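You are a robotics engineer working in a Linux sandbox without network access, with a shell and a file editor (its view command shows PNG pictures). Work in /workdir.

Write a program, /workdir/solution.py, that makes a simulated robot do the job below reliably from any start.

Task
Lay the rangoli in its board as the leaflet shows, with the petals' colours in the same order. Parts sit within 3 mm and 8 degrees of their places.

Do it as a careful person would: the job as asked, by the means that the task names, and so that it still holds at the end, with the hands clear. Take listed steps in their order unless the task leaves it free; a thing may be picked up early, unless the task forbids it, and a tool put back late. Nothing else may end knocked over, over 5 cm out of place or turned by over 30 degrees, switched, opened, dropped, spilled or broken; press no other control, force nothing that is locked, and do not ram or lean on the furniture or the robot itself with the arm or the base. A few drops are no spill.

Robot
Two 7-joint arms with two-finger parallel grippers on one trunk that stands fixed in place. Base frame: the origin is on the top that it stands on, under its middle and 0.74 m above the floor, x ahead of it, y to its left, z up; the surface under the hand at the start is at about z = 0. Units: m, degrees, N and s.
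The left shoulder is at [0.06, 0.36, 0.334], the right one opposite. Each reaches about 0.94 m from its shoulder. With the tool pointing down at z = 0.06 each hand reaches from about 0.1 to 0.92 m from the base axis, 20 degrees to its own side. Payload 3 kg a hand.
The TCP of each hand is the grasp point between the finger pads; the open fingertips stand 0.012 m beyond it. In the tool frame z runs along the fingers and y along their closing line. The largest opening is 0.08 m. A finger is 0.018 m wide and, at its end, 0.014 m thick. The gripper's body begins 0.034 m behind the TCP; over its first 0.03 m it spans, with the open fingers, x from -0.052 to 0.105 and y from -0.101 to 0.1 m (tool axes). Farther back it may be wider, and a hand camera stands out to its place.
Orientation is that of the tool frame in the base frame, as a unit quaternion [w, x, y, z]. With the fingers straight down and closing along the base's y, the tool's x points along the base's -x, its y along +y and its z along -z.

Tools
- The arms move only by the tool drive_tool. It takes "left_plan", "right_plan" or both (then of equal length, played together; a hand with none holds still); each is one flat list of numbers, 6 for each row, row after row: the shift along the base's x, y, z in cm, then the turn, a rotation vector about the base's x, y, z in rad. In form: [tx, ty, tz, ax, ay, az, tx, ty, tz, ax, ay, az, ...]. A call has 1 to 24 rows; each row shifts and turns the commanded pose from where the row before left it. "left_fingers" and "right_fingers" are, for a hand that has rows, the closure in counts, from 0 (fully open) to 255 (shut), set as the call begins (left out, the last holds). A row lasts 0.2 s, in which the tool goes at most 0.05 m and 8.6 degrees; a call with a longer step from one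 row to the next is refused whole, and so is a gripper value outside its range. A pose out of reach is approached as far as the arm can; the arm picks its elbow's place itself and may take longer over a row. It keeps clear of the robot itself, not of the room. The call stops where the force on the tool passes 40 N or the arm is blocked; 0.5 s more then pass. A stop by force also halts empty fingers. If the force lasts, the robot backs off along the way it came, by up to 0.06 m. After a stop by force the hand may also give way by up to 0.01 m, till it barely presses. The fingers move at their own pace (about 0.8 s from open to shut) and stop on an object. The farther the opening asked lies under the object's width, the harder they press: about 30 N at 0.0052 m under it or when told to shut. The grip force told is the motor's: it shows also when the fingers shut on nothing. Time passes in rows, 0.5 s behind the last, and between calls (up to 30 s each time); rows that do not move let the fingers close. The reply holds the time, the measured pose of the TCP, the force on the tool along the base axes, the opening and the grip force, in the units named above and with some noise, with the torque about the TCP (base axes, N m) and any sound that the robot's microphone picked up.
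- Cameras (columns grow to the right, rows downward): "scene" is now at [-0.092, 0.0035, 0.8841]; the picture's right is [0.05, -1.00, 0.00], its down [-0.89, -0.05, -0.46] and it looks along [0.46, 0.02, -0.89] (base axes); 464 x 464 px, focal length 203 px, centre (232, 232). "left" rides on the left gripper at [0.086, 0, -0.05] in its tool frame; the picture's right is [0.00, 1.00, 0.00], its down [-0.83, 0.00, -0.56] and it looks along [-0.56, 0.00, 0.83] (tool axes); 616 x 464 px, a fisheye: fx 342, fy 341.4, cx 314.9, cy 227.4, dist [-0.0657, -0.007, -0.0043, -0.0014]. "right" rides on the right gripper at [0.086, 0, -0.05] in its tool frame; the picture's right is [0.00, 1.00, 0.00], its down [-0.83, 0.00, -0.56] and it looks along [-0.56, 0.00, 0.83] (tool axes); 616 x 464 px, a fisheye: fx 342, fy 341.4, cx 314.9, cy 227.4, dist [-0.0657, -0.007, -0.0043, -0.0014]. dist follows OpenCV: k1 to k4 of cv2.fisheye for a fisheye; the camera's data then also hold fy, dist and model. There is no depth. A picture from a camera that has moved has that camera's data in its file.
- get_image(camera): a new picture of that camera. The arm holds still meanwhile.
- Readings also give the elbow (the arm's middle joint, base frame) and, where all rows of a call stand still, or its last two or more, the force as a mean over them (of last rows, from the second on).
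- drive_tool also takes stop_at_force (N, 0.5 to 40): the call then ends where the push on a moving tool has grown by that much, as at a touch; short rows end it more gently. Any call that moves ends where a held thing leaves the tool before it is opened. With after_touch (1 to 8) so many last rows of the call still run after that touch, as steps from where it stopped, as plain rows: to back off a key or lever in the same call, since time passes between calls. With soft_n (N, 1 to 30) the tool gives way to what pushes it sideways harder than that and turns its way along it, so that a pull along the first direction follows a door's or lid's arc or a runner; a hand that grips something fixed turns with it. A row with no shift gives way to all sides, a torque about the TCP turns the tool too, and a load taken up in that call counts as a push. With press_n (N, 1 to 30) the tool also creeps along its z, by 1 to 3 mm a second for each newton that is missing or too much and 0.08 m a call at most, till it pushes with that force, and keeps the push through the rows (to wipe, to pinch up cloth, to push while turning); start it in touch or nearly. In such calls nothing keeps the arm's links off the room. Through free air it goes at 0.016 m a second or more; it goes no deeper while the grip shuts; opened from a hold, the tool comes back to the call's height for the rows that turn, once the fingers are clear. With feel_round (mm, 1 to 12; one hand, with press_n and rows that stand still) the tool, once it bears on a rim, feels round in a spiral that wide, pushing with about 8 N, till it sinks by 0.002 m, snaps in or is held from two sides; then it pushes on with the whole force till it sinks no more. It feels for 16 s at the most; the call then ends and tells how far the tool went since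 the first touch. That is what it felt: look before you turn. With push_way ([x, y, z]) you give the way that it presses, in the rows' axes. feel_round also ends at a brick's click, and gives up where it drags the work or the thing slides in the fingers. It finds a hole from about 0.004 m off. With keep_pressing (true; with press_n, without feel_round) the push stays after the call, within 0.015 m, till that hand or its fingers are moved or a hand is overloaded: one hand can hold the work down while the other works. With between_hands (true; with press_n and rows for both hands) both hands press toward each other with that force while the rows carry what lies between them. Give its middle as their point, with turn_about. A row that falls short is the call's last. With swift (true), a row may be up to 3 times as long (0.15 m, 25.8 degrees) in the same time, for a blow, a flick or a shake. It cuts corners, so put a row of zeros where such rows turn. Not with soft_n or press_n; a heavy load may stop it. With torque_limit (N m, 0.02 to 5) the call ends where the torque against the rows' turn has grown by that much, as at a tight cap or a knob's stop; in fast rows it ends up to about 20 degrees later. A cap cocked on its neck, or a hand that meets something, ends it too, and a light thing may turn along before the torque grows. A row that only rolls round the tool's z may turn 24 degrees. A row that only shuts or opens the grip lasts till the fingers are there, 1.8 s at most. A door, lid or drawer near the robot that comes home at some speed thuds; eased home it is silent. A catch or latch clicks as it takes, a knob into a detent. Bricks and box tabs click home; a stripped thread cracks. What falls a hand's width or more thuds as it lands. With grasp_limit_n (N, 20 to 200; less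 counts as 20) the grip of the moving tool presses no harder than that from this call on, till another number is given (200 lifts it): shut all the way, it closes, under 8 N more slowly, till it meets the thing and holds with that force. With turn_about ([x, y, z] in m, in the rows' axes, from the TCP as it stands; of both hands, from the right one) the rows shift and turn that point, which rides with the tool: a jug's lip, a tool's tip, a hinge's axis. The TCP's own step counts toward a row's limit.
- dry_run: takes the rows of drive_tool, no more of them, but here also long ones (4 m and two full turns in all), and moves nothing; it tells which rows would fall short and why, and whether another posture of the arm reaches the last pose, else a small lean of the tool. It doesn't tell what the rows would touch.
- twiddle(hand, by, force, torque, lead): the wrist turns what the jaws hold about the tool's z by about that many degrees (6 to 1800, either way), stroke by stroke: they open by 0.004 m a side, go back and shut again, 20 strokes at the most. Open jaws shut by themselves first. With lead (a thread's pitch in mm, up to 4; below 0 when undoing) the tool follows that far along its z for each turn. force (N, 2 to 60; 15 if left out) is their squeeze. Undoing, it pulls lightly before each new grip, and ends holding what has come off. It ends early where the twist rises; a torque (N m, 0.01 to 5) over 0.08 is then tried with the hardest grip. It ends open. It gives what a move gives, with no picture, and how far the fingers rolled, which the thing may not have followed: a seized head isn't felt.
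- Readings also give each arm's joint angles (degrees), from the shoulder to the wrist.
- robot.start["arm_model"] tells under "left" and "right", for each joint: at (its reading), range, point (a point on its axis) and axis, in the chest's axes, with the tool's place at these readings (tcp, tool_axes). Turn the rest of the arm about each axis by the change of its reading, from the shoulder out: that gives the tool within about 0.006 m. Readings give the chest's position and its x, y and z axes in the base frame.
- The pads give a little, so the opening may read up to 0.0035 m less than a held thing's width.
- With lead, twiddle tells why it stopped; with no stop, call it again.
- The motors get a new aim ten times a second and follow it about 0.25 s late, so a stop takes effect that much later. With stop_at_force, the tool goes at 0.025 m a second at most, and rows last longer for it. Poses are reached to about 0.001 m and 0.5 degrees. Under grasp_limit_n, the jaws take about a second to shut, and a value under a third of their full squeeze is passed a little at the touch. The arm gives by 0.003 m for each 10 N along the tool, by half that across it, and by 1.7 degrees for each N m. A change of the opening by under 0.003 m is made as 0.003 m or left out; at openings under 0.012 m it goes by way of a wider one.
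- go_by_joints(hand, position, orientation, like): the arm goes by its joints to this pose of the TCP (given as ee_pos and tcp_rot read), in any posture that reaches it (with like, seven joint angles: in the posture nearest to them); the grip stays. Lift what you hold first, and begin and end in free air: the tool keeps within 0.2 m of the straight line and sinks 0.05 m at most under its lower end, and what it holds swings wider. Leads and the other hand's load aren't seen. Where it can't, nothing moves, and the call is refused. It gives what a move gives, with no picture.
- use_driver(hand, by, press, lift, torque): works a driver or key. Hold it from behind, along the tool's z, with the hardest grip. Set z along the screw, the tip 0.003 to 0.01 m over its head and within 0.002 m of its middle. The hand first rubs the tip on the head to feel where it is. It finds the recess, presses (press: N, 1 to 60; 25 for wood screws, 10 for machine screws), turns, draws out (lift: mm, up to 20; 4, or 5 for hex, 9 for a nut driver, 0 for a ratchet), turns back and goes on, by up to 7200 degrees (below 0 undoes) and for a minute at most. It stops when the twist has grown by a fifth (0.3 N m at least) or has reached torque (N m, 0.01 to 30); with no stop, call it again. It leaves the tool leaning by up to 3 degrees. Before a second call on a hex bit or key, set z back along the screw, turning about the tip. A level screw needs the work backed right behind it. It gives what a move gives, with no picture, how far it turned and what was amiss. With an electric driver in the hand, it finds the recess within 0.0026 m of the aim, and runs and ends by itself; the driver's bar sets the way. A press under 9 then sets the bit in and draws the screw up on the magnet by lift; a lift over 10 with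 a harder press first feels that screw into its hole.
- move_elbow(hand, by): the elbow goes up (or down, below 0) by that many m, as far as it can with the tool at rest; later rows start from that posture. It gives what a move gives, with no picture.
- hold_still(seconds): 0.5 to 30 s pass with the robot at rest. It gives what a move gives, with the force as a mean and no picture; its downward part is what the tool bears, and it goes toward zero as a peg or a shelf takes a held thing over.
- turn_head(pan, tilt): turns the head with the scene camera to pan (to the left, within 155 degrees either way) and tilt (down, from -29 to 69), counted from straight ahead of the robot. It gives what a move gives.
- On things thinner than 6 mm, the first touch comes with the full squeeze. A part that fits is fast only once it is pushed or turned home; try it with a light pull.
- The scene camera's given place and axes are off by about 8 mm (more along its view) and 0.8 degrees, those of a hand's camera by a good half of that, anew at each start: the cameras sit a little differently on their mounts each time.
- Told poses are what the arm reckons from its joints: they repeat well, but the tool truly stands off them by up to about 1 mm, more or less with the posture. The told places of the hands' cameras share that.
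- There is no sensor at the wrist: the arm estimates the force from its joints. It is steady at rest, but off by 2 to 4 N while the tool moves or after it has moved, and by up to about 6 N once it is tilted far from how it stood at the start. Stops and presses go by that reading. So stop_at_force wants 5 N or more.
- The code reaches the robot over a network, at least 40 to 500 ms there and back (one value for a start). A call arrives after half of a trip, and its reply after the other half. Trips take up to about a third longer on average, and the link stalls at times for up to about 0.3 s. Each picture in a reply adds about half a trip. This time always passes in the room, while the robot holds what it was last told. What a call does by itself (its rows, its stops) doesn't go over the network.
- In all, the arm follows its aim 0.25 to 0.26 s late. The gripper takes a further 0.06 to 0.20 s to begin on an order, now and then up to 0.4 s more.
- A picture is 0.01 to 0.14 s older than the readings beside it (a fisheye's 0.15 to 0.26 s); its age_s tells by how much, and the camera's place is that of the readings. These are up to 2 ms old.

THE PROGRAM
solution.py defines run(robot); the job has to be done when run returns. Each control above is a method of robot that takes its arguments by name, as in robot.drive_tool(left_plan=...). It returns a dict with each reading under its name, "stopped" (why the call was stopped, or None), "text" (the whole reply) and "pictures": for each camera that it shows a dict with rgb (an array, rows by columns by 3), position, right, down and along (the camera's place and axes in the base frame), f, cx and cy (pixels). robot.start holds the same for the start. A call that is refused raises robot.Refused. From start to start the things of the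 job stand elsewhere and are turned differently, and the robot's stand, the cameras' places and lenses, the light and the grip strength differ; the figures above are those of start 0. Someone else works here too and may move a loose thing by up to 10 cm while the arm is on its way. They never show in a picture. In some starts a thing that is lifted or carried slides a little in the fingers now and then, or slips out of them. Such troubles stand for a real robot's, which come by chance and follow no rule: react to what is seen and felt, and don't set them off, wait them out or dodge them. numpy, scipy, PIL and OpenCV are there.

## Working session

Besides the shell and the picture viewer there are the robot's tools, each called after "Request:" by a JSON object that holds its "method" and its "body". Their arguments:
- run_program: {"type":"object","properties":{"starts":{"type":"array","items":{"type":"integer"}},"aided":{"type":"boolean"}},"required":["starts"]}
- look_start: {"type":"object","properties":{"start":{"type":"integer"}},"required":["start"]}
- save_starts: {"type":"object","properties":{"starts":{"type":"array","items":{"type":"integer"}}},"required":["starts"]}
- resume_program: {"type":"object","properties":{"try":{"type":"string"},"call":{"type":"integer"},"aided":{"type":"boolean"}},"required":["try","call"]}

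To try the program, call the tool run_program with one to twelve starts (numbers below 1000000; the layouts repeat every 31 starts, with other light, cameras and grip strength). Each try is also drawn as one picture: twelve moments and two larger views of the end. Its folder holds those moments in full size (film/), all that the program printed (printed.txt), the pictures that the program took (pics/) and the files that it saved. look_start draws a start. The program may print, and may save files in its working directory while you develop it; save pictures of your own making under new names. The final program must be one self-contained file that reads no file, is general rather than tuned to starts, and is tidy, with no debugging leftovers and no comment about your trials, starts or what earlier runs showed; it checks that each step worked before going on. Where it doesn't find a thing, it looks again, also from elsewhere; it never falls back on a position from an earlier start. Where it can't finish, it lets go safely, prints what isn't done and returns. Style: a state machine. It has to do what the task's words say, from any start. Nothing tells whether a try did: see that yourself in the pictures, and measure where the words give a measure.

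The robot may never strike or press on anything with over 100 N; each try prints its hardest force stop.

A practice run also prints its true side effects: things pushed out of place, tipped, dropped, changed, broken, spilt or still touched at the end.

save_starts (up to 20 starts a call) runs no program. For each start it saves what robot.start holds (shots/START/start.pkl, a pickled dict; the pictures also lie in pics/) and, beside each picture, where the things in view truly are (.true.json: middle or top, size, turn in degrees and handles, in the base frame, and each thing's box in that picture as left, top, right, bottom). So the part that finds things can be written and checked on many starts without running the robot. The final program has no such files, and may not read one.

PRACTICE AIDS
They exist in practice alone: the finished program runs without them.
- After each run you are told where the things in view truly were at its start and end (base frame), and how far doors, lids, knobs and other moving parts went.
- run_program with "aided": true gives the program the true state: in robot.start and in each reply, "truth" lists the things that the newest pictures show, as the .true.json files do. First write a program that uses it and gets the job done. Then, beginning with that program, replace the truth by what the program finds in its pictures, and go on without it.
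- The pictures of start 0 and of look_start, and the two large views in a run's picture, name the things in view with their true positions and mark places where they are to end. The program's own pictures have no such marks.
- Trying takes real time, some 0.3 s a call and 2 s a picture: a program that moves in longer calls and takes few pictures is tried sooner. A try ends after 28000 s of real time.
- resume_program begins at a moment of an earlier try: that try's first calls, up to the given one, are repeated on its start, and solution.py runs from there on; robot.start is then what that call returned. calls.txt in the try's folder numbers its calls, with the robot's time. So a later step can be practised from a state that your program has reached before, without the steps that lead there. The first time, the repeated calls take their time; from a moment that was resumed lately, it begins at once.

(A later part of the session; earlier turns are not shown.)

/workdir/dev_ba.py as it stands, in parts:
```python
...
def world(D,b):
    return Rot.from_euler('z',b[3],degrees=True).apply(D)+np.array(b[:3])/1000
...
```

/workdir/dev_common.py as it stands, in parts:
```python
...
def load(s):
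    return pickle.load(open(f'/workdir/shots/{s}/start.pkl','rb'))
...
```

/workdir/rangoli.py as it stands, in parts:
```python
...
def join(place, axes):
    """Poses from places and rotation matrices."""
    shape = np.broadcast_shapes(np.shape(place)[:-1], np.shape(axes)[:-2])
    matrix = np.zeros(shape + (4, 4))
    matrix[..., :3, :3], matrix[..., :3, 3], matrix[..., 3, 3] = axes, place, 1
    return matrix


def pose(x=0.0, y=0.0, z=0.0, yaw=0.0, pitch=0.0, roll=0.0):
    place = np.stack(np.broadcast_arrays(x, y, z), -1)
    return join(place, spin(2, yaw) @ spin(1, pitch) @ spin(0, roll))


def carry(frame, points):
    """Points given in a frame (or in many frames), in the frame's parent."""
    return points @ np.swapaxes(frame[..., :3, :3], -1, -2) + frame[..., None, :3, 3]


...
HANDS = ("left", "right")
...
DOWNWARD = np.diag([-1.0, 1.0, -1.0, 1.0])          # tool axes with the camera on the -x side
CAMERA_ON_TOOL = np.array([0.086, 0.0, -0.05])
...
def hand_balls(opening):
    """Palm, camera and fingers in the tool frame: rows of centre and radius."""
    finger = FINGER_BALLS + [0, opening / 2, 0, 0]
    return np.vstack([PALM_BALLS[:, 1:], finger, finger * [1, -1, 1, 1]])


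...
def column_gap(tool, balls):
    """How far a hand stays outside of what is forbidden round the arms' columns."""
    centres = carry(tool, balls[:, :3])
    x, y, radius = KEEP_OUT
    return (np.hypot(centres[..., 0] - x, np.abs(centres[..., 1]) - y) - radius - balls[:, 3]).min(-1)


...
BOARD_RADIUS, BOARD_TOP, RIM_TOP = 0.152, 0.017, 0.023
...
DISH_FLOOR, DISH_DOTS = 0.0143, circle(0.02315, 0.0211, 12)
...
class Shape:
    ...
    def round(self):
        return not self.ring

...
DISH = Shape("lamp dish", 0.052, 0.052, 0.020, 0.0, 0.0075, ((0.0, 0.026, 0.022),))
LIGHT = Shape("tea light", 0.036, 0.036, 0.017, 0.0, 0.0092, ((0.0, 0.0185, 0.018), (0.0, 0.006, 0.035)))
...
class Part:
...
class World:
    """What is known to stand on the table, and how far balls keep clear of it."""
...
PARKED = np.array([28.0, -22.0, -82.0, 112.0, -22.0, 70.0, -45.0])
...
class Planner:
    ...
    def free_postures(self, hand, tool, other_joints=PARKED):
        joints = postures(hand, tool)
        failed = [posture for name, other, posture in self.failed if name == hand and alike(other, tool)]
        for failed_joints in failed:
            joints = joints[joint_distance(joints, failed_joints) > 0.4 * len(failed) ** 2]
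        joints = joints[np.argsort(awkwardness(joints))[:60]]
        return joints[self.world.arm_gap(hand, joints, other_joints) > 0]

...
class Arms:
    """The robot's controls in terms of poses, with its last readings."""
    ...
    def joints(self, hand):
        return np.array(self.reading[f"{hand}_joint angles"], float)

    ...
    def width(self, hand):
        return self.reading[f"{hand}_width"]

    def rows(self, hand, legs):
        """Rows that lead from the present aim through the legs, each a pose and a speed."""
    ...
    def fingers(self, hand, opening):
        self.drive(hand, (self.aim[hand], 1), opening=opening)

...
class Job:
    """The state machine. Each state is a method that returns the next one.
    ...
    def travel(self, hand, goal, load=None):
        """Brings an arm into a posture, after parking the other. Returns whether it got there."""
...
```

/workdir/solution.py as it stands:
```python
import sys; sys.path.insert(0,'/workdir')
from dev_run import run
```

```bash
cd /workdir && cp rangoli.py solution.py; cat runs/030_start71/out.txt | cut -c1-250; cat src/g_parts.py | sed -n 1,300p
```

```text
[0] 0s stand_back
[4] 5s find_board
[5] 6s calibrate
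     mounts [array([ 2.4, -3.5, -2.1]), array([-1.2, -0.5,  6.2])] board [ 0.365 -0.25 ]
[26] 36s read_leaflet
The leaflet's petals, anticlockwise: green, yellow, green, yellow, green, yellow, orange, blue, pink, orange, blue, pink
[28] 39s survey
To be laid: green small petal, yellow small petal, blue large petal, blue large petal, pink large petal, orange large petal, orange large petal, pink large petal
     mug [0.677 0.285 0.081] bare 347 parts 13
[53] 91s examine
[68] 128s survey
To be laid: blue large petal, pink large petal, orange large petal, pink large petal, blue large petal, orange large petal, green small petal
     mug [0.674 0.287 0.081] bare 356 parts 13
[100] 195s examine
[115] 235s survey
To be laid: blue large petal, pink large petal, orange large petal, pink large petal, orange large petal, blue large petal, green small petal
     mug [0.675 0.287 0.081] bare 360 parts 13
[155] 313s examine
[164] 334s survey
   posture off by 11 [ 36.  -4.  -4. 149.  16.  38.  65.] [25.1, -3.8, 6.5, 148.9, 16.5, 38.5, 64.2]
   posture off by 9 [-25.  -4.   1. 149.  16.  38.  65.] [-15.1, -3.9, -8.3, 149.0, 14.6, 38.1, 65.9]
   posture off by 9 [  2.  -4.  11. 149. -15.  38. -66.] [10.3, -3.6, 2.2, 148.8, -15.9, 38.0, -64.9]
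To be laid: blue large petal, pink large petal, green small petal, blue large petal, green small petal, orange large petal, pink large petal, orange large petal
     mug [0.675 0.285 0.081] bare 362 parts 13
[203] 402s examine
[218] 444s survey
   posture off by 10 [ 26.   1.   8. 149. -18.  33. -63.] [16.2, 0.7, 17.7, 149.4, -18.7, 33.4, -61.9]
   posture off by 12 [-18.   1.   8. 149. -18.  33. -63.] [-5.8, 0.9, -4.3, 149.2, -17.9, 33.5, -62.7]
   posture off by 10 [  5.   1. -16. 149.   0.  33.  -0.] [-5.7, 1.0, -5.3, 149.2, 0.2, 33.5, -0.2]
   posture off by 21 [ 48.   1.   8. 149. -18.  33. -63.] [27.3, 0.9, 28.5, 149.3, -18.8, 33.5, -62.0]
   posture off by 13 [-16.   1.  12. 128. -10.  54. -73.] [-2.6, 0.6, -1.2, 127.9, -9.6, 53.7, -73.0]
   posture off by 31 [ 70.   1.   8. 149. -18.  33. -63.] [39.3, 0.9, 38.5, 149.4, -19.3, 33.4, -61.7]
   posture off by 12 [ -0.   1.  23. 149. -19.  33. -62.] [11.8, 0.9, 11.2, 149.4, -18.5, 33.0, -62.2]
   posture off by 24 [-40.   1.   8. 149. -18.  33. -63.] [-15.7, 0.7, -16.2, 149.5, -17.9, 33.4, -62.4]
   posture off by 43 [ 65.   1. -33. 149.  19.  33.  62.] [22.0, 0.9, 10.2, 149.4, 17.9, 33.1, 63.1]
   posture off by 9 [ 43.   1. -33. 149.  19.  33.  62.] [34.2, 0.9, -24.0, 149.4, 18.8, 33.3, 62.3]
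   posture off by 9 [ 70.   1.   8. 149. -18.  33. -63.] [61.1, 0.6, 16.7, 149.5, -18.4, 33.2, -62.5]
To be laid: orange large petal, pink large petal, blue large petal, green small petal, pink large petal, orange large petal, blue large petal
     mug [0.674 0.285 0.081] bare 362 parts 13
[265] 528s examine
[280] 570s survey
GIVING UP a part is missing or out of reach
     mug [0.674 0.285 0.081] bare 362 parts 13
[280] 570s finish
Not laid: red lamp dish in the middle, green small petal at -120 degrees, orange large petal at 30 degrees, blue large petal at 90 degrees, pink large petal at 150 degrees, orange large petal at -150 degrees, blue large petal at -90 degrees, pink lar
clock 1013.8 calls 283 setbacks 0 576s
# ---------------------------------------------------------------- finding the parts

class Marks:
    """Level contours of a part that show in a picture.

    Each is given with the range of slopes in which it shows: how far the camera stands out beyond it, over its height.
    It is either the edge of the part's colour or a white line on it.
    """

    def __init__(self, *contours, width=0.0009):
        self.width = width
        self.points = np.vstack([points for points, _, _ in contours])
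        self.along = np.vstack([np.roll(points, -1, 0) - np.roll(points, 1, 0) for points, _, _ in contours])
        self.along /= np.linalg.norm(self.along, axis=1, keepdims=True)
        self.outward = np.cross(self.along, [0, 0, 1])
        self.slopes = np.array([slopes for points, slopes, _ in contours for _ in points])
        self.line = np.array([kind == "line" for points, _, kind in contours for _ in points])

    def showing(self, view, frames):
        to_camera = carry(np.linalg.inv(frames), view.place[None]) - self.points
        slope = (to_camera * self.outward).sum(-1) / np.maximum(to_camera[..., 2], 0.003)
        behind_rim = (np.abs(frames[..., 2, 3:] - RIM_TOP) < 0.014) & (self.points[:, 2] < 0.006)
        return (slope > self.slopes[:, 0]) & (slope < self.slopes[:, 1]) & ~behind_rim


NEAR_SIDE, FAR_SIDE, FAR_IF_STEEP, ALL_ROUND = (0.02, np.inf), (-np.inf, 0.02), (-0.6, 0.02), (-np.inf, np.inf)
MARKS = {
    LARGE: Marks((teardrop(0.02885, 0.0197, 0.0201, 36, 1.0, -0.0007), ALL_ROUND, "line"),
                 (teardrop(0.0336, 0.0244, 0.0042, 36, 0.88), NEAR_SIDE, "edge"),
                 (teardrop(0.0336, 0.0242, 0.0182, 36, 0.88), FAR_IF_STEEP, "edge")),
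    SMALL: Marks((teardrop(0.0162, 0.0106, 0.0202, 32, 1.05, -0.0008), ALL_ROUND, "line"),
                 (teardrop(0.0207, 0.0151, 0.0041, 32, 0.89), NEAR_SIDE, "edge"),
                 (teardrop(0.0206, 0.0146, 0.019, 32, 0.89), FAR_IF_STEEP, "edge")),
    DISH: Marks((circle(0.0259, 0.0018, 48), NEAR_SIDE, "edge"), (circle(0.026, 0.0198, 48), FAR_SIDE, "edge"),
                (circle(0.0197, 0.0198, 20)[::-1], ALL_ROUND, "edge")),
    LIGHT: Marks((circle(0.0186, 0.0019, 32), NEAR_SIDE, "edge"), (circle(0.0184, 0.0172, 48), ALL_ROUND, "edge"))}
CLOSE_MARKS = {         # from close by, both edges of a petal's white line show in its colour, whatever lies behind it
    LARGE: Marks((teardrop(0.0269, 0.0178, 0.0204, 36, 0.96, -0.0014), ALL_ROUND, "edge"),
                 (teardrop(0.0298, 0.02085, 0.02, 36, 0.93, -0.0007)[::-1], (-np.inf, 0.5), "edge"),
                 (teardrop(0.033, 0.02515, 0.0036, 36, 0.93, 0.0001), NEAR_SIDE, "edge"), width=0),
    SMALL: Marks((teardrop(0.0144, 0.00895, 0.0205, 32, 1.09, -0.0013), ALL_ROUND, "edge"),
                 (teardrop(0.0173, 0.0119, 0.0203, 32, 0.97, -0.00065)[::-1], (-np.inf, 0.5), "edge"),
                 (teardrop(0.02055, 0.0156, 0.00405, 32, 0.92, 0.0001), NEAR_SIDE, "edge"), width=0)}
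FLAME = np.array([0, 0, 0.0238])
SPOT_WEIGHT = {LIGHT: 30, DISH: 6}                          # for how many marks the flame or a dot counts
LYING = np.array([0.005, 0.005, 0.0001, 10, 0.1, 0.1])      # what a part's pose may be off by, for adjust()
PERCHED = np.array([0.005, 0.005, 0.002, 10, 4, 4])
HELD = np.array([0.004, 0.004, 0.0015, 8, 3, 3])


def likeliest(view, shape, colour, frames):
    """The few of many poses at which a part covers its colour best and its marks stand out."""
    marks = MARKS[shape]
    inner, outer = (view.project(carry(frames, marks.points + np.where(marks.line, *by)[:, None] * marks.outward))
                    for by in ((0, -0.002), (-0.003, 0.0025)))
    own, white = ([read_pixels(view.paint(name), pixels) for pixels in (inner, outer)] for name in (colour, "white"))
    shown = read_pixels(view.clear, inner) * read_pixels(view.clear, outer)
    edges = marks.showing(view, frames) & ~marks.line
    level = np.percentile(own[0], 95) + 1e-6
    covered = np.minimum(np.where(marks.line, own[1], own[0]) / level, 0.4)
    contrast = edges * (own[0] - own[1]) / level + marks.line * (white[0] - white[1]) / np.percentile(white[0], 95)
    frames = frames[np.argsort(-(shown * (contrast + 1.5 * covered)).sum(1))]
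    for _ in range(3):
        if len(frames):
            yield frames[0]
            points = carry(frames, marks.points)
            frames = frames[np.linalg.norm(points - points[0], axis=-1).max(1) > 0.006]


def trace(view, marks, colour, frame, reach):
    """Looks for a part's marks across their expected places.

    Returns the marks in view, the pixels where they were found, the directions looked in, and their strengths.
    """
    points = carry(frame, marks.points)
    pixels = view.project(points)
    across = (view.project(carry(frame, marks.points + 1e-4 * marks.along)) - pixels) @ [[0, 1], [-1, 0]]
    across /= np.linalg.norm(across, axis=1, keepdims=True)
    scale = view.scale(frame[:3, 3])
    width = max(marks.width * scale, 1.2)
    steps = np.linspace(-1, 1, 21) * max(reach * scale, 1.5)

    def profile(image, shift):
        return read_pixels(image, pixels[:, None] + (steps + shift)[:, None] * across[:, None])

    own, white = view.paint(colour), view.paint("white")
    response = np.where(marks.line[:, None],
                        profile(white, 0) - (profile(white, 1.7 * width) + profile(white, -1.7 * width)) / 2,
                        profile(own, -width) - profile(own, width))
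    weights = np.clip(response - 0.7 * response.max(1, keepdims=True), 1e-9, None)
    found = pixels + (weights @ steps / weights.sum(1))[:, None] * across
    shown = marks.showing(view, frame) & profile(view.clear, 0)[:, 5:-5].all(1)
    return shown, found, across, response.max(1)


def sight_flame(view, frame):
    """The pixel in the middle of the tea light's flame."""
    axis = view.project(carry(frame, FLAME + grid([0], [0], np.linspace(-0.0033, 0.0077, 6))))
    scale = view.scale(frame[:3, 3])
    pixels = axis.mean(0) + spread_of((0.014, 0.014), (0.0005, 0.0005)) * scale
    pixels = pixels[np.linalg.norm(pixels[:, None] - axis, axis=-1).min(1) < 0.0065 * scale]
    yellow = purity(read_pixels(view.rgb, pixels), "yellow")
    weights = np.clip(yellow / max(np.percentile(yellow, 92), 0.05) - 0.3, 1e-9, 0.3)
    return weights @ pixels / weights.sum()


def sight_spots(view, shape, frame):
    """The yellow spots of a round part that show, which are its flame or its dots, and their pixels."""
    if shape is LIGHT:
        return FLAME[None], sight_flame(view, frame)[None]
    turned = carry(pose(yaw=np.arange(-15, 15, 1.5)), DISH_DOTS)
    yellowest = view.sample(view.paint("yellow"), carry(frame, turned)).sum(1).argmax()
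    return sight_dots(view, "yellow", turned[yellowest], frame)


def refine(view, shape, colour, start, spread):
    """A part's pose near a good guess, and the share of its marks that were found where they belong."""
    close_by = view.scale(start[:3, 3]) > 1700 and not shape.round
    marks, frame = (CLOSE_MARKS if close_by else MARKS)[shape], start
    level = np.percentile(view.sample(view.paint(colour), carry(frame, face_of(shape))), 70)
    for reach in (0.003, 0.002, 0.0012):
        shown, found, across, strength = trace(view, marks, colour, frame, reach)
        used = shown & (strength > 0.1 * level)
        if used.sum() < 12:
            return frame, 0.0
        points, found, across = marks.points[used], found[used], across[used]
        if shape.round:
            spots, pixels = (np.repeat(rows, SPOT_WEIGHT[shape], 0) for rows in sight_spots(view, shape, frame))
            points, found = np.vstack([points, spots]), np.vstack([found, pixels])
            across = np.vstack([across, np.resize(np.eye(2), pixels.shape)])

        def misfit(trial):
            return ((view.project(carry(trial, points)) - found) * across).sum(-1)

        frame = adjust(start, misfit, spread)
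    close = np.abs(misfit(frame)[:used.sum()]) < max(0.0006 * view.scale(frame[:3, 3]), 0.7)
    return frame, close.sum() / max(shown.sum(), 0.7 * marks.showing(view, frame).sum())


def face_of(shape):
    """Points on a part's top that are of its own colour."""
    radius = (0.43 if shape is DISH else 0.27) * shape.width
    return circle(radius, shape.height - 0.001, 14) * [shape.length / shape.width, 1, 1]


def shows_colour(view, shape, colour, frame):
    """Whether the picture has a part's colour at this pose; of the tea light, also its flame."""
    points = face_of(shape)
    if shape is LIGHT:
        flame = purity(view.sample(view.rgb, carry(frame, grid([0], [0], [0.022, 0.025, 0.028]))), "yellow")
        return flame.max() > 0.1 and np.median(saturation(view.sample(view.rgb, carry(frame, points)))) < 0.25
    rgb = view.sample(view.rgb, carry(frame, np.vstack([points, points - [0, 0, 0.009]])))
    purities = {name: np.percentile(purity(rgb, name), 70) for name in HUES}
    return max(purities, key=purities.get) == colour and purities[colour] > (0.36 if colour == "red" else 0.15)


def fit_part(view, shape, colour, frames, spread):
    """The part near one of these poses, or None.

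    In the fingers, where its kind is known, gloss may pale its top and the tea light's rim is faint.
    """
    held = spread is HELD
    best, best_share = None, 0.35 if held and shape is LIGHT else 0.5
    for start in likeliest(view, shape, colour, frames):
        frame, share = refine(view, shape, colour, start, spread)
        if share > best_share and ((held and shape is not LIGHT) or shows_colour(view, shape, colour, frame)):
            best, best_share = Part(shape, colour, frame, np.linalg.norm(frame[:3, 3] - view.place), share), share
        if best_share > 0.75:
            break
    return best


def well_seen(view, world, points):
    offsets = view.place - points
    distance = np.linalg.norm(offsets, axis=-1)
    return (distance < 0.48) & (offsets[..., 2] > np.minimum(0.5, 2.2 * distance) * distance) & view.sees(points, world)


def overlooks(view, world, points, frame):
    """Whether parts at these points show whole and plainly when the view's camera is at a pose."""
    offsets = frame[:3, 3] - points
    distance = np.linalg.norm(offsets, axis=-1)
    inner = cv2.erode(view.clear, np.ones((41, 41), np.uint8), borderValue=0)
    return ((distance < 0.44) & (offsets[:, 2] > 0.6 * distance)
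            & (view.sample(inner, points, frame) > 0) & view.sees(points, world, frame))


def plan_beneath(view, height, step):
    """A level raster of points round the camera."""
    steps = np.arange(-0.48, 0.48, step)
    return (grid(steps, steps, [height]) + [*view.place[:2], 0]).reshape(len(steps), len(steps), 3)


def blobs(view, world, shape, colour):
    """Places where a patch of about a part's size and colour shows, with the strongest first."""
    cells = plan_beneath(view, 0.011, 0.004)
    cells[np.linalg.norm(cells[..., :2] - world.board[:2, 3], axis=-1) < BOARD_RADIUS, 2] += BOARD_TOP
    pixels = view.project(cells)
    own = cv2.morphologyEx(read_pixels(view.paint(colour), pixels), cv2.MORPH_CLOSE, np.ones((5, 5)))
    core, around = (cv2.GaussianBlur(own, (0, 0), share * shape.width / 0.004) for share in (0.4, 0.9))
    strength = (core - around) / (cv2.GaussianBlur(read_pixels(view.rgb, pixels).max(-1), (0, 0), 2) + 40)
    peaks = (strength > 0.04) & (strength == cv2.dilate(strength, np.ones((7, 7))))
    if shape is LIGHT:
        peaks &= cv2.dilate(purity(read_pixels(view.rgb, pixels), "yellow"), np.ones((9, 9))) > 0.1
    places = cells[peaks][np.argsort(-strength[peaks])]
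    return places[well_seen(view, world, places) & (np.linalg.norm(places - world.board[:3, 3], axis=1) < 0.75)]


def fit_standing(view, world, shape, colour, near, span, turn):
    """A part that stands on the table or on the board near a pose, or None."""
    foot = world.foot_height(near[:3, 3], shape)
    changes = spread_of((span, span, 0, 0 if shape.round else turn), (0.0035, 0.0035, 1, 12))
    part = fit_part(view, shape, colour, levelled(near, foot) @ pose(*changes.T), PERCHED if foot else LYING)
    if part and lean_of(part.frame) < LEVEL and part.frame[2, 3] < foot + 0.0015:
        part.frame = levelled(part.frame @ pose(z=shape.height / 2), foot)
    return part


def fit_held(view, part, expected):
    """The pose at which a held part shows, or None. It may have slid in the fingers from the expected one.

    If it has not, the expected pose has a say in how far off it is, of which a picture tells least.
    """
    slides = view.tool @ pose(*spread_of((0.009, 0.003, 0.009, 12, 32), (0.003, 0.003, 0.003, 6, 8)).T)
    near, far = (fit_part(view, part.shape, part.colour, frames, HELD)
                 for frames in (expected[None], slides @ np.linalg.inv(view.tool) @ expected))
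    held = far if far and (not near or far.sureness > near.sureness + 0.15) else near
    if not held:
        return None
    seen, meant = (carry(frame, grid([0], [0], [0.01]))[0] for frame in (held.frame, expected))
    sight = (seen - view.place) / np.linalg.norm(seen - view.place)
    if abs(np.cross(sight, view.tool[:3, 1]) @ (meant - seen)) < 0.0015:
        held.frame[:3, 3] += sight * (sight @ (meant - seen)) * (0.7 if part.shape is LIGHT else 0.3)
    return held.frame


def hidden_by(view, points, parts):
    """Whether parts stand between points and the camera."""
    towards = (view.place - points) / (view.place[2] - points[:, 2:])
    rays = points + np.linspace(0.001, 0.04, 9)[:, None, None] * towards
    return to_posts(rays, posts_of(parts)).min(0) < 0


def recognise(view, world):
    """Brings the known parts up to date with a picture. Returns those that it shows."""
    seen = []
    for part in list(world.parts):
        face = carry(part.frame, face_of(part.shape)) + [0, 0, 0.003]
        others = [other for other in world.parts if other is not part]
        covered = part.shape is DISH and any(apart(other.frame, part.frame) < 0.01 for other in others)
        if covered or part.tumbled or (well_seen(view, world, face) & ~hidden_by(view, face, others)).mean() < 0.7:
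            continue
        fresh = fit_standing(view, world, part.shape, part.colour, part.frame, 0.007, 24)
        if fresh:
            seen.append(part)
            moved = apart(fresh.frame, part.frame) > (0.002 + 0.012 * fresh.seen_from if part.seen_from else 0.008)
            if moved or fresh.seen_from < 1.1 * part.seen_from:
                part.frame, part.seen_from = fresh.frame, fresh.seen_from
        elif not shows_colour(view, part.shape, part.colour, part.frame):
            world.parts.remove(part)
    return seen


def discover(view, world, kinds, seen):
    """Adds further parts of some kinds that a picture shows to the world, and to those that were seen in it."""
    for shape, colour in kinds:
        for place in blobs(view, world, shape, colour):
            known = [part for part in world.parts if (shape is not LIGHT or part.shape is not DISH)
                     and (part in seen or part.seen_from < 0.8 * np.linalg.norm(place - view.place))]
            if hidden_by(view, place[None], known)[0]:
                continue
            middle = view.ground(view.project(place), world.foot_height(place, shape) + 0.011)[0]
            fresh = fit_standing(view, world, shape, colour, pose(*middle), 0.0175, 174)
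            if fresh:
                same = [part for part in world.parts
                        if part.shape is shape and apart(part.frame, fresh.frame) < 0.8 * shape.width]
                if not any(part in seen for part in same):
                    world.parts = [part for part in world.parts if part not in same] + [fresh]
                    seen.append(fresh)


def spot_mug(view, world):
    """The middle of the mug's dark rim, or None."""
    cells = plan_beneath(view, MUG_HEIGHT, 0.0025)
    brightness = view.sample(view.paint("white"), cells)
    around = cv2.morphologyEx(brightness, cv2.MORPH_CLOSE, np.ones((5, 5)))
    lines = np.minimum(5 * (around - brightness) / (around + 20), 1) * view.sample(view.clear, cells)
    radii = np.linalg.norm(spread_of((0.05, 0.05), (0.0025, 0.0025)), axis=1).reshape(41, 41)
    rim, inside = np.exp(-((radii - MUG_RADIUS) / 0.0015) ** 2), radii < MUG_RADIUS - 0.008
    scores = cv2.filter2D(lines, -1, rim / rim.sum() - 2 * inside / inside.sum())
    places = cells[scores > 0.43][np.argsort(-scores[scores > 0.43])]
    places = places[view.sees(places, world) & (np.linalg.norm(places - world.board[:3, 3], axis=1) > 2 * BOARD_RADIUS)]
    return places[0] if len(places) else None


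def looks_bare(view, world, spots):
    """Whether the table shows nothing but its even top round these spots."""
    brightness = view.sample(view.paint("white"), spots[:, None] + spread_of((0.04, 0.04, 0), (0.01, 0.01, 1)))
    low, high = np.percentile(brightness, (3, 97), axis=1)
    return well_seen(view, world, spots) & (low > 0.7 * high)
```

```bash
cd /workdir && cat > /tmp/stub_dish.py <<'EOF'
import sys; sys.path.insert(0,'/workdir')
import dev_run
from rangoli import *
def hook(job,R,state):
    if state.__name__=='survey' and not job.world.parts:
        b=job.world.board
        job.world.parts+= [Part(DISH,'red',b@pose(z=BOARD_TOP),0),Part(LIGHT,'white',b@pose(z=BOARD_TOP+DISH_FLOOR),0)]
    return state
def run(robot): dev_run.run(robot,hook)
EOF
cp /tmp/stub_dish.py solution.py
```

```text
(no output)
```

Request:
{"method": "resume_program", "body": {"try": "028_start71", "call": 196, "aided": true}}

```text
start 71: the program ran to its end; ended at 824 s after 205 calls; force stops 0; side effects: none; picture: runs/031_start71/film.png
truly, at the start (base frame, m): rangoli board middle [0.365, -0.25, 0.012], turned -90.0 degrees; small yellow petal middle [0.277, -0.476, 0.01], turned -134.0 degrees; small green petal middle [0.166, -0.205, 0.01], turned 157.0 degrees; small yellow petal middle [0.527, -0.529, 0.01], turned -60.0 degrees; small green petal middle [0.34, -0.598, 0.01], turned 21.0 degrees; small yellow petal middle [0.106, -0.539, 0.01], turned -88.0 degrees; small green petal middle [0.456, -0.536, 0.01], turned -41.0 degrees; large pink petal middle [0.117, -0.048, 0.01], turned -127.0 degrees; large orange petal middle [0.315, -0.047, 0.01], turned 152.0 degrees; large blue petal middle [0.369, 0.063, 0.01], turned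 -106.0 degrees; large pink petal middle [0.523, 0.13, 0.01], turned -140.0 degrees; large orange petal middle [0.305, 0.131, 0.01], turned 86.0 degrees; large blue petal middle [0.479, 0.008, 0.01], turned 71.0 degrees; lamp dish middle [0.386, -0.742, 0.01], turned 14.0 degrees; tea light middle [0.38, -0.516, 0.017], turned -158.0 degrees; leaflet middle [0.667, -0.179, 0.133], turned -87.0 degrees
truly, at the end (base frame, m): rangoli board middle [0.365, -0.25, 0.012], turned -90.0 degrees; small yellow petal middle [0.365, -0.31, 0.027], turned -90.0 degrees; small green petal middle [0.148, -0.283, 0.01], turned 158.0 degrees; small yellow petal middle [0.416, -0.221, 0.027], turned 31.0 degrees; small green petal middle [0.416, -0.279, 0.027], turned -30.0 degrees; small yellow petal middle [0.315, -0.221, 0.027], turned 151.0 degrees; small green petal middle [0.365, -0.192, 0.027], turned 92.0 degrees; large pink petal middle [0.117, -0.048, 0.01], turned -127.0 degrees; large orange petal middle [0.315, -0.047, 0.01], turned 152.0 degrees; large blue petal middle [0.369, 0.063, 0.01], turned -106.0 degrees; large pink petal middle [0.523, 0.13, 0.01], turned -140.0 degrees; large orange petal middle [0.305, 0.131, 0.01], turned 86.0 degrees; large blue petal middle [0.479, 0.008, 0.01], turned 71.0 degrees; lamp dish middle [0.365, -0.25, 0.027], turned 59.0 degrees; tea light middle [0.365, -0.25, 0.048], turned -156.0 degrees
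Not laid: green small petal at -120 degrees, orange large petal at 30 degrees, blue large petal at 90 degrees, pink large petal at 150 degrees, orange large petal at -150 degrees, blue large petal at -90 degrees, pink large petal at -30 degrees
clock 824.1 calls 206 setbacks 2 439s
```

```bash
cd /workdir && cp rangoli.py solution.py; grep -v "posture off" runs/031_start71/out.txt | cut -c1-300; cat > dev_c71.py <<'EOF'
import pickle
from dev_plan import *
L=pickle.load(open('runs/031_start71/log.pkl','rb'))
for i,(n,kw,r) in enumerate(L):
    if n=='dry_run': print(i,len(list(kw.values())[0])//6,list(kw)[0],r['text'][:330])
EOF
python dev_c71.py | head -30
```

```text
[0] 0s stand_back
[4] 5s find_board
[5] 7s calibrate
     mounts [array([ 2.1, -3.4, -2. ]), array([-1.4, -0.5,  6.2])] board [ 0.365 -0.25 ]
[26] 44s read_leaflet
The leaflet's petals, anticlockwise: green, yellow, green, yellow, green, yellow, orange, blue, pink, orange, blue, pink
[28] 47s survey
To be laid: green small petal, yellow small petal, blue large petal, blue large petal, pink large petal, orange large petal, orange large petal, pink large petal
     mug [0.676 0.286 0.081] bare 344 parts 14
[53] 104s yellow small petal [ 0.416 -0.223] left -> [ 0.22 -0.07] tilt 0 [ 59.  41.   0.  95.  -0.  43. -91.]
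The yellow small petal lies in its place already
[56] 121s survey
To be laid: green small petal, yellow small petal, blue large petal, blue large petal, pink large petal, orange large petal, pink large petal, orange large petal
     mug [0.675 0.286 0.081] bare 347 parts 14
[81] 179s yellow small petal [ 0.354 -0.311] left -> [ 0.22 -0.07] tilt 0 [67. 48. -1. 82.  1. 50. 10.]
The yellow small petal lies in its place already
[88] 199s survey
To be laid: green small petal, blue large petal, blue large petal, pink large petal, orange large petal, orange large petal, pink large petal
     mug [ 1.058 -0.315  0.081] bare 353 parts 14
[120] 275s survey
To be laid: green small petal, blue large petal, blue large petal, pink large petal, orange large petal, pink large petal, orange large petal
     mug [0.676 0.285 0.081] bare 356 parts 14
[158] 354s survey
To be laid: green small petal, blue large petal, pink large petal, orange large petal, pink large petal, orange large petal, blue large petal
     mug [0.675 0.286 0.081] bare 356 parts 14
[204] 437s survey
GIVING UP a part is missing or out of reach
     mug [0.675 0.286 0.081] bare 356 parts 14
[204] 437s finish
Not laid: green small petal at -120 degrees, orange large petal at 30 degrees, blue large petal at 90 degrees, pink large petal at 150 degrees, orange large petal at -150 degrees, blue large petal at -90 degrees, pink large petal at -30 degrees
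clock 824.1 calls 206 setbacks 2 439s
56 1 left_plan left hand would fall short: row 1 (row 1: the arm would meet the robot's body; short by 0.012 m and 2.0 degrees; no clear posture reaches the last pose from here; it does with the tool turned by [-14.0, 6.0, 0.0] degrees about the base axes)
87 1 left_plan left hand would fall short: row 1 (row 1: the arm would meet the robot's body; short by 0.01 m and 3.0 degrees; no clear posture reaches the last pose from here; it does with the tool turned by [5.0, 12.0, -8.0] degrees about the base axes)
88 1 left_plan left hand would fall short: row 1 (row 1: the arm would meet the robot's body; short by 0.005 m and 2.0 degrees; no clear posture reaches the last pose from here; it does with the tool turned by [5.0, 12.0, -8.0] degrees about the base axes)
120 1 left_plan left hand would fall short: row 1 (row 1: joint 2, 4 at its end (1 is at the shoulder); short by 0.771 m and 75.0 degrees; no clear posture reaches the last pose from here; it does with the tool turned by [-14.0, 6.0, 0.0] degrees about the base axes)
158 1 left_plan left hand would fall short: row 1 (row 1: joint 7 at its end (1 is at the shoulder); short by 0.414 m and 113.0 degrees; no clear posture reaches the last pose from here; it does with the tool turned by [-14.0, 6.0, 0.0] degrees about the base axes)
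204 1 left_plan left hand would fall short: row 1 (row 1: joint 2, 4 at its end (1 is at the shoulder); short by 0.771 m and 74.0 degrees; no clear posture reaches the last pose from here; it does with the tool turned by [-14.0, 6.0, 0.0] degrees about the base axes)
```

```bash
cd /workdir && cat > /tmp/stub_probe.py <<'EOF'
import sys,pickle; sys.path.insert(0,'/workdir')
from rangoli import *
def run(robot):
    A=Arms(robot); out=[]; rng=np.random.default_rng(1)
    print('widths',A.width('left'),A.width('right'),A.joints('left'),A.joints('right'))
    w=World(); w.unknown_below=0; w.board=pose(.365,-.25); P=Planner(w,A.joints,A.can_take)
    J=Job(robot); J.arms=A; J.world=w; J.planner=P; w.unknown_below=.05
    for h in HANDS:
        J.hand=h; J.travel(h,PARKED); A.fingers(h,.03)
    w.board=None; w.unknown_below=-1
    while len(out)<700:
        az=rng.uniform(-20,75); d=rng.uniform(.095,.135); tilt=rng.choice([-20,-30,-36,-45,45,52,60,70]); h=rng.choice(HANDS)
        T=pose(.065,-.353,yaw=az)@pose(x=d,z=rng.uniform(.016,.028),yaw=180*(tilt<0)+rng.uniform(-25,25),pitch=tilt)@DOWNWARD
        g=column_gap(T,hand_balls(.03))
        if not -.012<g<.018 or not len(P.free_postures(h,T)): continue
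        t=robot.dry_run(**{f'{h}_plan':A.rows(h,[(T,1)]).sum(0).tolist()})['text']
        out.append((h,az,d,tilt,T,g,t))
    pickle.dump(out,open('probe.pkl','wb'))
EOF
cp /tmp/stub_probe.py solution.py; python - <<'EOF'
from rangoli import *
T=pose(.065,-.353,yaw=0)@pose(x=.12,z=.02,yaw=180,pitch=-30)@DOWNWARD
print(carry(T,CAMERA_ON_TOOL[None]),T[:3,2])
T=pose(.065,-.353,yaw=0)@pose(x=.12,z=.02,yaw=0,pitch=50)@DOWNWARD
print(carry(T,CAMERA_ON_TOOL[None]),T[:3,2])
EOF
```

```text
[[ 0.28447818 -0.353       0.02030127]] [-5.00000000e-01  6.12323400e-17 -8.66025404e-01]
[[ 0.16802249 -0.353       0.1180192 ]] [-0.76604444  0.         -0.64278761]
```

Request:
{"method": "resume_program", "body": {"try": "028_start71", "call": 196, "aided": true}}

```text
start 71: the program ran to its end; ended at 478 s after 705 calls; force stops 0; side effects: none; picture: runs/032_start71/film.png
truly, at the start (base frame, m): rangoli board middle [0.365, -0.25, 0.012], turned -90.0 degrees; small yellow petal middle [0.277, -0.476, 0.01], turned -134.0 degrees; small green petal middle [0.166, -0.205, 0.01], turned 157.0 degrees; small yellow petal middle [0.527, -0.529, 0.01], turned -60.0 degrees; small green petal middle [0.34, -0.598, 0.01], turned 21.0 degrees; small yellow petal middle [0.106, -0.539, 0.01], turned -88.0 degrees; small green petal middle [0.456, -0.536, 0.01], turned -41.0 degrees; large pink petal middle [0.117, -0.048, 0.01], turned -127.0 degrees; large orange petal middle [0.315, -0.047, 0.01], turned 152.0 degrees; large blue petal middle [0.369, 0.063, 0.01], turned -106.0 degrees; large pink petal middle [0.523, 0.13, 0.01], turned -140.0 degrees; large orange petal middle [0.305, 0.131, 0.01], turned 86.0 degrees; large blue petal middle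 [0.479, 0.008, 0.01], turned 71.0 degrees; lamp dish middle [0.386, -0.742, 0.01], turned 14.0 degrees; tea light middle [0.38, -0.516, 0.017], turned -158.0 degrees; leaflet middle [0.667, -0.179, 0.133], turned -87.0 degrees
truly, at the end (base frame, m): rangoli board middle [0.365, -0.25, 0.012], turned -90.0 degrees; small yellow petal middle [0.365, -0.31, 0.027], turned -90.0 degrees; small green petal middle [0.148, -0.283, 0.01], turned 158.0 degrees; small yellow petal middle [0.416, -0.221, 0.027], turned 31.0 degrees; small green petal middle [0.416, -0.279, 0.027], turned -30.0 degrees; small yellow petal middle [0.315, -0.221, 0.027], turned 151.0 degrees; small green petal middle [0.365, -0.192, 0.027], turned 92.0 degrees; large pink petal middle [0.117, -0.048, 0.01], turned -127.0 degrees; large orange petal middle [0.315, -0.047, 0.01], turned 152.0 degrees; large blue petal middle [0.369, 0.063, 0.01], turned -106.0 degrees; large pink petal middle [0.523, 0.13, 0.01], turned -140.0 degrees; large orange petal middle [0.305, 0.131, 0.01], turned 86.0 degrees; large blue petal middle [0.479, 0.008, 0.01], turned 71.0 degrees; lamp dish middle [0.365, -0.25, 0.027], turned 59.0 degrees; tea light middle [0.365, -0.25, 0.048], turned -156.0 degrees
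widths 0.0801 0.0307 [ 27.7 -20.8 -82.  112.  -20.9  69.7 -45.7] [ 28.8 -11.5   6.5 146.7 -11.6  47.7 -68.8]
```

```bash
cd /workdir && cp rangoli.py solution.py; cat > dev_c71.py <<'EOF'
import pickle,re
from dev_plan import *
O=pickle.load(open('runs/032_start71/probe.pkl','rb'))
for tilt in (-20,-30,-36,-45,45,52,60,70):
  for h in HANDS:
    X=sorted([(round(g*1e3),('Y' if ('fall short' not in t or 'another posture' in t) else 'n')) for hh,az,d,tl,T,g,t in O if tl==tilt and hh==h])
    print(tilt,h,' '.join(f'{a}{b}' for a,b in X))
EOF
python dev_c71.py
```

```text
-20 left -12n -12n -11n -11n -10n -10n -9n -9n -8n -8n -8n -8n -6n -4n -4n -2n -1n 0n 0n 0n 1n 1n 3n 4n 4n 5n 6n 6n 7Y 7Y 8Y 8Y 8Y 8Y 8n
-20 right -11n -11n -10n -10n -10n -10n -9n -8n -8n -7n -7n -7n -6n -6n -5n -5n -3n -3n -3n -1n -1n -1n -1n -1n 1n 1n 1n 2n 2n 2n 3n 3n 3n 4n 4n 5Y 5n 5n 5n 6n 7Y 7Y 7Y 7Y 7n 7n 7n 7n 8Y 8Y 8Y 8n 8n 9Y 9Y 9n
-30 left -11n -11n -11n -9n -9n -8n -8n -7n -7n -6n -6n -6n -5n -4n -4n -4n -4n -3n -3n -3n -2n -2n -2n -2n -1n 0n 1n 1n 1n 1n 2n 2n 3n 3n 4n 4n 4n 5n 5n 7n 7n 7n 8Y 9Y 9Y 9Y 9Y 10Y 10Y 10Y 10Y 11Y 11Y 12Y 12Y 14Y 14Y 16Y 16Y 16Y 16Y 17Y 17Y
-30 right -10n
-36 left -12n -11n -11n -11n -11n -10n -9n -9n -9n -9n -7n -7n -7n -6n -6n -5n -4n -4n -4n -3n -3n -2n -2n -2n -1n 0n 0n 0n 0n 0n 1n 1n 1n 1n 1n 1n 3n 3n 3n 3n 3n 4Y 5n 6n 7Y 8Y 8Y 9Y 9Y 10Y 10Y 10Y 11Y 12Y 12Y 13Y 13Y 13Y 14Y 14Y 15Y 17Y 17Y 17Y 17Y 18Y 18Y
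-36 right 
-45 left -11n -11n -11n -11n -10n -9n -9n -9n -8n -8n -8n -7n -7n -7n -7n -6n -6n -5n -4Y -4n -3Y -3Y -3Y -2Y -2Y -1Y -1Y -1Y -1Y -1Y -1Y 0Y 0Y 2Y 2Y 3Y 3Y 3Y 5Y 5Y 5Y 6Y 6Y 7Y 9Y 10Y 10Y 10Y 10Y 11Y 11Y 12Y 13Y 13Y 13Y 14Y 14Y 15Y 15Y 16Y 16Y 17Y 17Y 18Y 18Y
-45 right 7Y 7Y 8Y 9Y 11Y 12Y 13Y 13Y 14Y 15Y 16Y 16Y 16Y 17Y 17Y
45 left -12n -12n -11n -10n -9n -9n -8n -8n -8n -8n -6n -5Y -5n -5n -5n -3Y -3Y -3n -3n -1Y -1Y 0Y 1Y 2Y
45 right -11n -11n -10n -10n -10n -10n -10n -10n -9n -8n -8n -8n -7n -6n -6n -6n -6n -5n -4Y -3n -2n -2n -2n -1Y -1Y 0Y 0Y 1Y 2Y
52 left -12n -10n -9n -9n -8n -7n -7n -7n -7n -6n -6n -6n -5n -4n -2n -2n -2n -1Y -1Y -1Y 1Y 1Y 2Y 2Y 4Y 4Y 5Y 6Y 7Y 7Y 7Y 8Y 9Y 10Y 10Y 10Y 11Y 13Y 13Y
52 right -12n -11n -10n -10n -9n -9n -9n -8n -7n -7n -7n -6n -6n -5n -5n -5n -4n -4n -4n -4n -4n -3Y -3n -2n -1Y 1Y 1Y 1Y 2Y 2Y 2Y 3Y 3Y 3Y 3Y 4Y 4Y 5Y 5Y 6Y 6Y 6Y 7Y 7Y 8Y 8Y 8Y 9Y 9Y 9Y 10Y 10Y 11Y 11Y 11Y 12Y 12Y 12Y 12Y 13Y 13Y 13Y 14Y 14Y 14Y
60 left -12n -11n -11n -11n -10n -8n -8n -7n -7n -6n -6n -4Y -3Y -3Y -2Y -2n -1n 0Y 0Y 2Y 2Y 2Y 2Y 2Y 3Y 3Y 5Y 6Y 8Y 8Y 8Y 9Y 9Y 9Y 9Y 10Y 10Y 11Y 11Y 11Y 11Y 12Y 13Y 13Y 14Y 14Y 15Y 16Y 16Y 16Y 17Y 17Y
60 right -12n -10n -10n -10n -9n -9n -9n -8n -8n -8n -8n -7n -7n -6Y -5n -5n -4Y -4Y -3Y -3Y -2Y -2Y -1Y -1Y -1Y -1Y -1Y 0Y 0Y 1Y 1Y 2Y 2Y 3Y 3Y 4Y 5Y 5Y 6Y 6Y 6Y 7Y 7Y 7Y 8Y 8Y 9Y 9Y 9Y 9Y 9Y 10Y 11Y 11Y 11Y 11Y 12Y 12Y 13Y 13Y 14Y 14Y 14Y 15Y 16Y 16Y 16Y 18Y
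70 left -11n -10Y -10n -9n -9n -8Y -8n -8n -7Y -7Y -6Y -6n -5Y -4Y -4Y -4Y -4n -3Y -3Y -1Y -1n 0Y 0Y 1Y 1Y 1Y 2Y 3Y 3Y 3n 5Y 5Y 5Y 6Y 6Y 8Y 8Y 11Y 12Y 12Y 12Y 13Y 14Y 16Y 17Y 17Y
70 right -12n -11Y -11n -10n -10n -9n -9n -9n -8Y -8n -6Y -6Y -5Y -5Y -5Y -5n -4Y -4Y -3Y -3n -2Y -2Y -2Y -1Y -1Y 0Y 1Y 1Y 1n 2Y 2Y 2Y 2Y 2n 3Y 4Y 4Y 4Y 5Y 5Y 5Y 6Y 6Y 6Y 6Y 7Y 7Y 7Y 7Y 7Y 8Y 8Y 8Y 9Y 9Y 9Y 9Y 11Y 11Y 12Y 12Y 13Y 13Y 13Y 14Y 14Y 15Y 15Y 16Y 16Y 17Y 17Y 17Y 17Y 17Y
```

```bash
cd /workdir && cat > dev_c71.py <<'EOF'
import pickle,re
from dev_plan import *
from scipy.optimize import minimize
O=pickle.load(open('runs/032_start71/probe.pkl','rb'))
T=np.array([o[4] for o in O]); Y=np.array([('fall short' not in o[6] or 'another posture' in o[6]) for o in O])
B=hand_balls(.03); C=carry(T,B[:,:3])
rad=np.hypot(C[...,0]-.065,C[...,1]+.353)-B[:,3]
k=rad.argmin(1); g=rad.min(1)
for b in np.unique(k):
    m=k==b; y=g[m&Y]; n=g[m&~Y]
    print(b,B[b],m.sum(),'z %.3f'%C[m,b,2].mean(),'lowest yes',np.sort(y)[:4],'highest no',np.sort(n)[-4:])
def gap(p):
    x,y,z,r,r2=p
    s=np.linalg.norm(C-[x,-y,z],axis=-1)-r
    c=np.hypot(C[...,0]-.06,C[...,1]+.36)-r2
    return (np.minimum(s,c)-B[:,3]).min(1)
def loss(p): return np.log1p(np.exp(np.clip(-(2*Y-1)*gap(p)/.0005,-50,50))).sum()
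for p0 in([.065,.353,.07,.1,.075],[.06,.36,.06,.105,.06],[.06,.36,.08,.1,.082]):
    r=minimize(loss,p0,method='Nelder-Mead',options=dict(xatol=1e-5,fatol=.01,maxiter=3000)); G=gap(r.x)
    print(r.x.round(4).tolist(),r.fun,((G>0)!=Y).sum(),np.sort(G[Y])[:5],np.sort(G[~Y])[-5:])
EOF
python dev_c71.py; ls runs/*/probe* runs/*/*.pkl 2>/dev/null | grep -v log.pkl | head; sed -n 1,60p dev_probe.py
```

```text
2 [ 0.093  0.    -0.067  0.024] 157 z 0.136 lowest yes [0.087 0.088 0.089 0.089] highest no [0.09 0.09 0.09 0.09]
19 [-0.036  0.    -0.058  0.02 ] 181 z 0.089 lowest yes [0.097 0.099 0.099 0.099] highest no [0.1   0.1   0.1   0.101]
21 [-0.006  0.019  0.008  0.004] 23 z 0.019 lowest yes [0.091 0.094 0.095 0.097] highest no [0.088 0.088 0.09  0.095]
23 [-0.006  0.026  0.008  0.004] 26 z 0.019 lowest yes [0.088 0.089 0.092 0.092] highest no [0.085 0.088 0.091 0.098]
25 [0.006 0.019 0.008 0.004] 52 z 0.025 lowest yes [0.086 0.087 0.087 0.088] highest no [0.084 0.087 0.093 0.094]
27 [0.006 0.026 0.008 0.004] 66 z 0.024 lowest yes [0.084 0.089 0.09  0.09 ] highest no [0.085 0.085 0.086 0.091]
31 [-0.006 -0.019  0.008  0.004] 23 z 0.021 lowest yes [0.089 0.091 0.091 0.094] highest no [0.087 0.093 0.093 0.095]
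33 [-0.006 -0.026  0.008  0.004] 49 z 0.021 lowest yes [0.089 0.09  0.09  0.091] highest no [0.093 0.093 0.095 0.095]
35 [ 0.006 -0.019  0.008  0.004] 54 z 0.025 lowest yes [0.081 0.082 0.085 0.085] highest no [0.086 0.088 0.09  0.091]
37 [ 0.006 -0.026  0.008  0.004] 69 z 0.024 lowest yes [0.084 0.086 0.086 0.087] highest no [0.087 0.087 0.089 0.095]
[0.059, 0.3587, 0.0819, 0.1082, 0.0689] 159.67596467024978 49 [-0.003 -0.002 -0.002 -0.002 -0.002] [0.003 0.004 0.005 0.006 0.006]
[0.059, 0.3587, 0.0819, 0.1082, 0.0433] 159.67597597046472 49 [-0.003 -0.002 -0.002 -0.002 -0.002] [0.003 0.004 0.005 0.006 0.006]
[0.059, 0.3587, 0.0819, 0.1082, 0.0835] 159.67596245120347 49 [-0.003 -0.002 -0.002 -0.002 -0.002] [0.003 0.004 0.005 0.006 0.006]
runs/007_start0/probe.pkl
runs/007_start0/probe.pkl
runs/010_start0/mount.pkl
runs/011_start1/mount.pkl
runs/011_start1/mount3.pkl
runs/011_start11/mount.pkl
runs/011_start18/mount.pkl
runs/011_start25/mount.pkl
runs/011_start25/mount3.pkl
runs/011_start28/mount.pkl
import sys,pickle,time
sys.path.insert(0,'/workdir')
import rangoli
from rangoli import *
def run(robot):
    A=Arms(robot); job=Job(robot); A=job.arms; job.stand_back(); rng=np.random.default_rng(int(abs(robot.start['left_ee_pos'][0])*1e4)); w=World(); w.unknown_below=0
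    out=[]; t0=time.time()
    for hand,op in (('left',.04),('right',.04),('left',.07)):
        job.world.unknown_below=.1
        q=postures(hand,pose(.3,0,.16)@DOWNWARD); job.travel(hand,q[awkwardness(q).argmin()]); A.fingers(hand,op); n=0
        while n<260:
            kind=rng.choice(3,p=[.55,.3,.15]); c=[SHOULDER[OTHER[hand]][:2],SHOULDER[hand][:2],np.zeros(2)][kind]
            r=rng.uniform(*[(.1,.19),(.1,.21),(.07,.16)][kind]); a=np.radians(rng.uniform(-85,85)); p=c+r*np.array([np.cos(a),np.sin(a)])
            T=pose(*p,.018,yaw=rng.uniform(0,360),pitch=rng.choice([0,0,15,-15,-28,30,45]))@DOWNWARD
            b=hand_balls(op); C=carry(T,b[:,:3]); g=(to_trunk(C)-b[:,3]).min()
            col=(np.hypot(C[:,0]-.06,abs(C[:,1])-.36)-b[:,3]).min()
            if g<0 or col<.065 or (g>.055 and col>.125): continue
            q=postures(hand,T)
            if len(q)<3 or (w.arm_gap(hand,q,PARKED)>-.015).sum()<2: continue
            last=A.aim[hand]; up=raised(T,.06)
            rows=np.r_[(up-last)[:3,3]*100,Rotation.from_matrix(T[:3,:3]@last[:3,:3].T).as_rotvec(),0,0,-6,0,0,0]
            t=robot.dry_run(**{hand+'_plan':rows.tolist()})['text']; out.append((hand,op,kind,T,t,A.joints(OTHER[hand]))); n+=1
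        pickle.dump(out,open('probe.pkl','wb'))
    print(time.time()-t0)
```

```bash
cd /workdir && find runs -name 'probe*.pkl' | xargs ls -la; cat > dev_c72.py <<'EOF'
import pickle,glob
from dev_plan import *
from scipy.optimize import minimize
D=[]
for f in glob.glob('runs/*/probe.pkl'):
    O=pickle.load(open(f,'rb'))
    if not isinstance(O,list) or not len(O): continue
    if len(O[0])==6 and isinstance(O[0][4],str): D+=[(o[0],o[1],o[2],o[3],o[4]) for o in O]; print(f,len(O))
    if len(O[0])==7: D+=[(o[0],.03,3,o[4],o[6]) for o in O]; print(f,len(O))
D=[d for d in D if d[2]!=2]
Y=np.array([('fall short' not in d[4] or 'another posture' in d[4]) for d in D]); K=np.array([d[2] for d in D])
B=np.array([hand_balls(d[1]) for d in D]); C=np.array([carry(d[3],b[:,:3]) for d,b in zip(D,B)]); C[...,1]=abs(C[...,1])
def gap(p):
    x,y,z,r,r2=p
    s=np.linalg.norm(C-[x,y,z],axis=-1)-r
    c=np.hypot(C[...,0]-.06,C[...,1]-.36)-r2
    return (np.minimum(s,c)-B[...,3]).min(1)
old=(np.hypot(C[...,0]-.065,C[...,1]-.353)-.092-B[...,3]).min(1)
for name,G in(('old',old),('sphere',gap([.06,.36,.082,.108,.08]))):
  for k in(0,1,3):
    m=K==k
    if m.any(): print(name,k,' '.join(f'{a}:{Y[m&(G*1e3>=a)&(G*1e3<a+3)].sum()}/{(m&(G*1e3>=a)&(G*1e3<a+3)).sum()}' for a in range(-18,27,3)))
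EOF
python dev_c72.py
```

```text
-rw-r--r-- 1 agent agent  13617 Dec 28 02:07 runs/007_start0/probe.pkl
-rw-r--r-- 1 agent agent 347057 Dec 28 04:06 runs/014_start0/probe.pkl
-rw-r--r-- 1 agent agent 345430 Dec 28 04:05 runs/014_start2/probe.pkl
-rw-r--r-- 1 agent agent 345462 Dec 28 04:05 runs/014_start6/probe.pkl
-rw-r--r-- 1 agent agent 314199 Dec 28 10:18 runs/032_start71/probe.pkl
runs/014_start6/probe.pkl 780
runs/032_start71/probe.pkl 700
runs/014_start2/probe.pkl 780
runs/014_start0/probe.pkl 780
runs/007_start0/probe.pkl 39Traceback (most recent call last):
  File "/workdir/dev_c72.py", line 12, in <module>
    B=np.array([hand_balls(d[1]) for d in D]); C=np.array([carry(d[3],b[:,:3]) for d,b in zip(D,B)]); C[...,1]=abs(C[...,1])
                                                           ~~~~~^^^^^^^^^^^^^^
  File "/workdir/rangoli.py", line 48, in carry
    return points @ np.swapaxes(frame[..., :3, :3], -1, -2) + frame[..., None, :3, 3]
                                ~~~~~^^^^^^^^^^^^^
IndexError: too many indices for array: array is 1-dimensional, but 2 were indexed
```

```bash
cd /workdir && sed -i "s#glob.glob('runs/\*/probe.pkl')#glob.glob('runs/0[13]*/probe.pkl')#" dev_c72.py && python dev_c72.py
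```

```text
runs/014_start6/probe.pkl 780
runs/032_start71/probe.pkl 700
runs/014_start2/probe.pkl 780
runs/014_start0/probe.pkl 780
old 0 -18:0/69 -15:0/59 -12:1/69 -9:2/60 -6:8/53 -3:14/51 0:9/37 3:23/48 6:39/45 9:37/38 12:37/39 15:31/33 18:29/29 21:27/27 24:13/14
old 1 -18:0/53 -15:0/67 -12:0/67 -9:0/48 -6:1/70 -3:14/49 0:30/69 3:40/59 6:52/57 9:41/42 12:44/44 15:29/29 18:41/41 21:38/38 24:27/27
old 3 -18:0/0 -15:0/0 -12:2/75 -9:6/83 -6:24/78 -3:45/81 0:45/82 3:39/58 6:71/83 9:61/61 12:54/54 15:45/45 18:0/0 21:0/0 24:0/0
sphere 0 -18:0/64 -15:4/50 -12:6/56 -9:9/49 -6:15/37 -3:30/43 0:32/39 3:36/40 6:40/42 9:33/35 12:21/21 15:29/29 18:17/17 21:9/10 24:4/4
sphere 1 -18:8/67 -15:15/49 -12:17/49 -9:29/65 -6:49/63 -3:42/50 0:42/43 3:43/43 6:41/41 9:37/37 12:27/27 15:26/26 18:17/17 21:7/7 24:2/2
sphere 3 -18:0/25 -15:0/26 -12:0/27 -9:0/42 -6:0/86 -3:25/79 0:58/80 3:59/63 6:60/62 9:53/53 12:54/54 15:35/35 18:35/35 21:10/10 24:3/3
```

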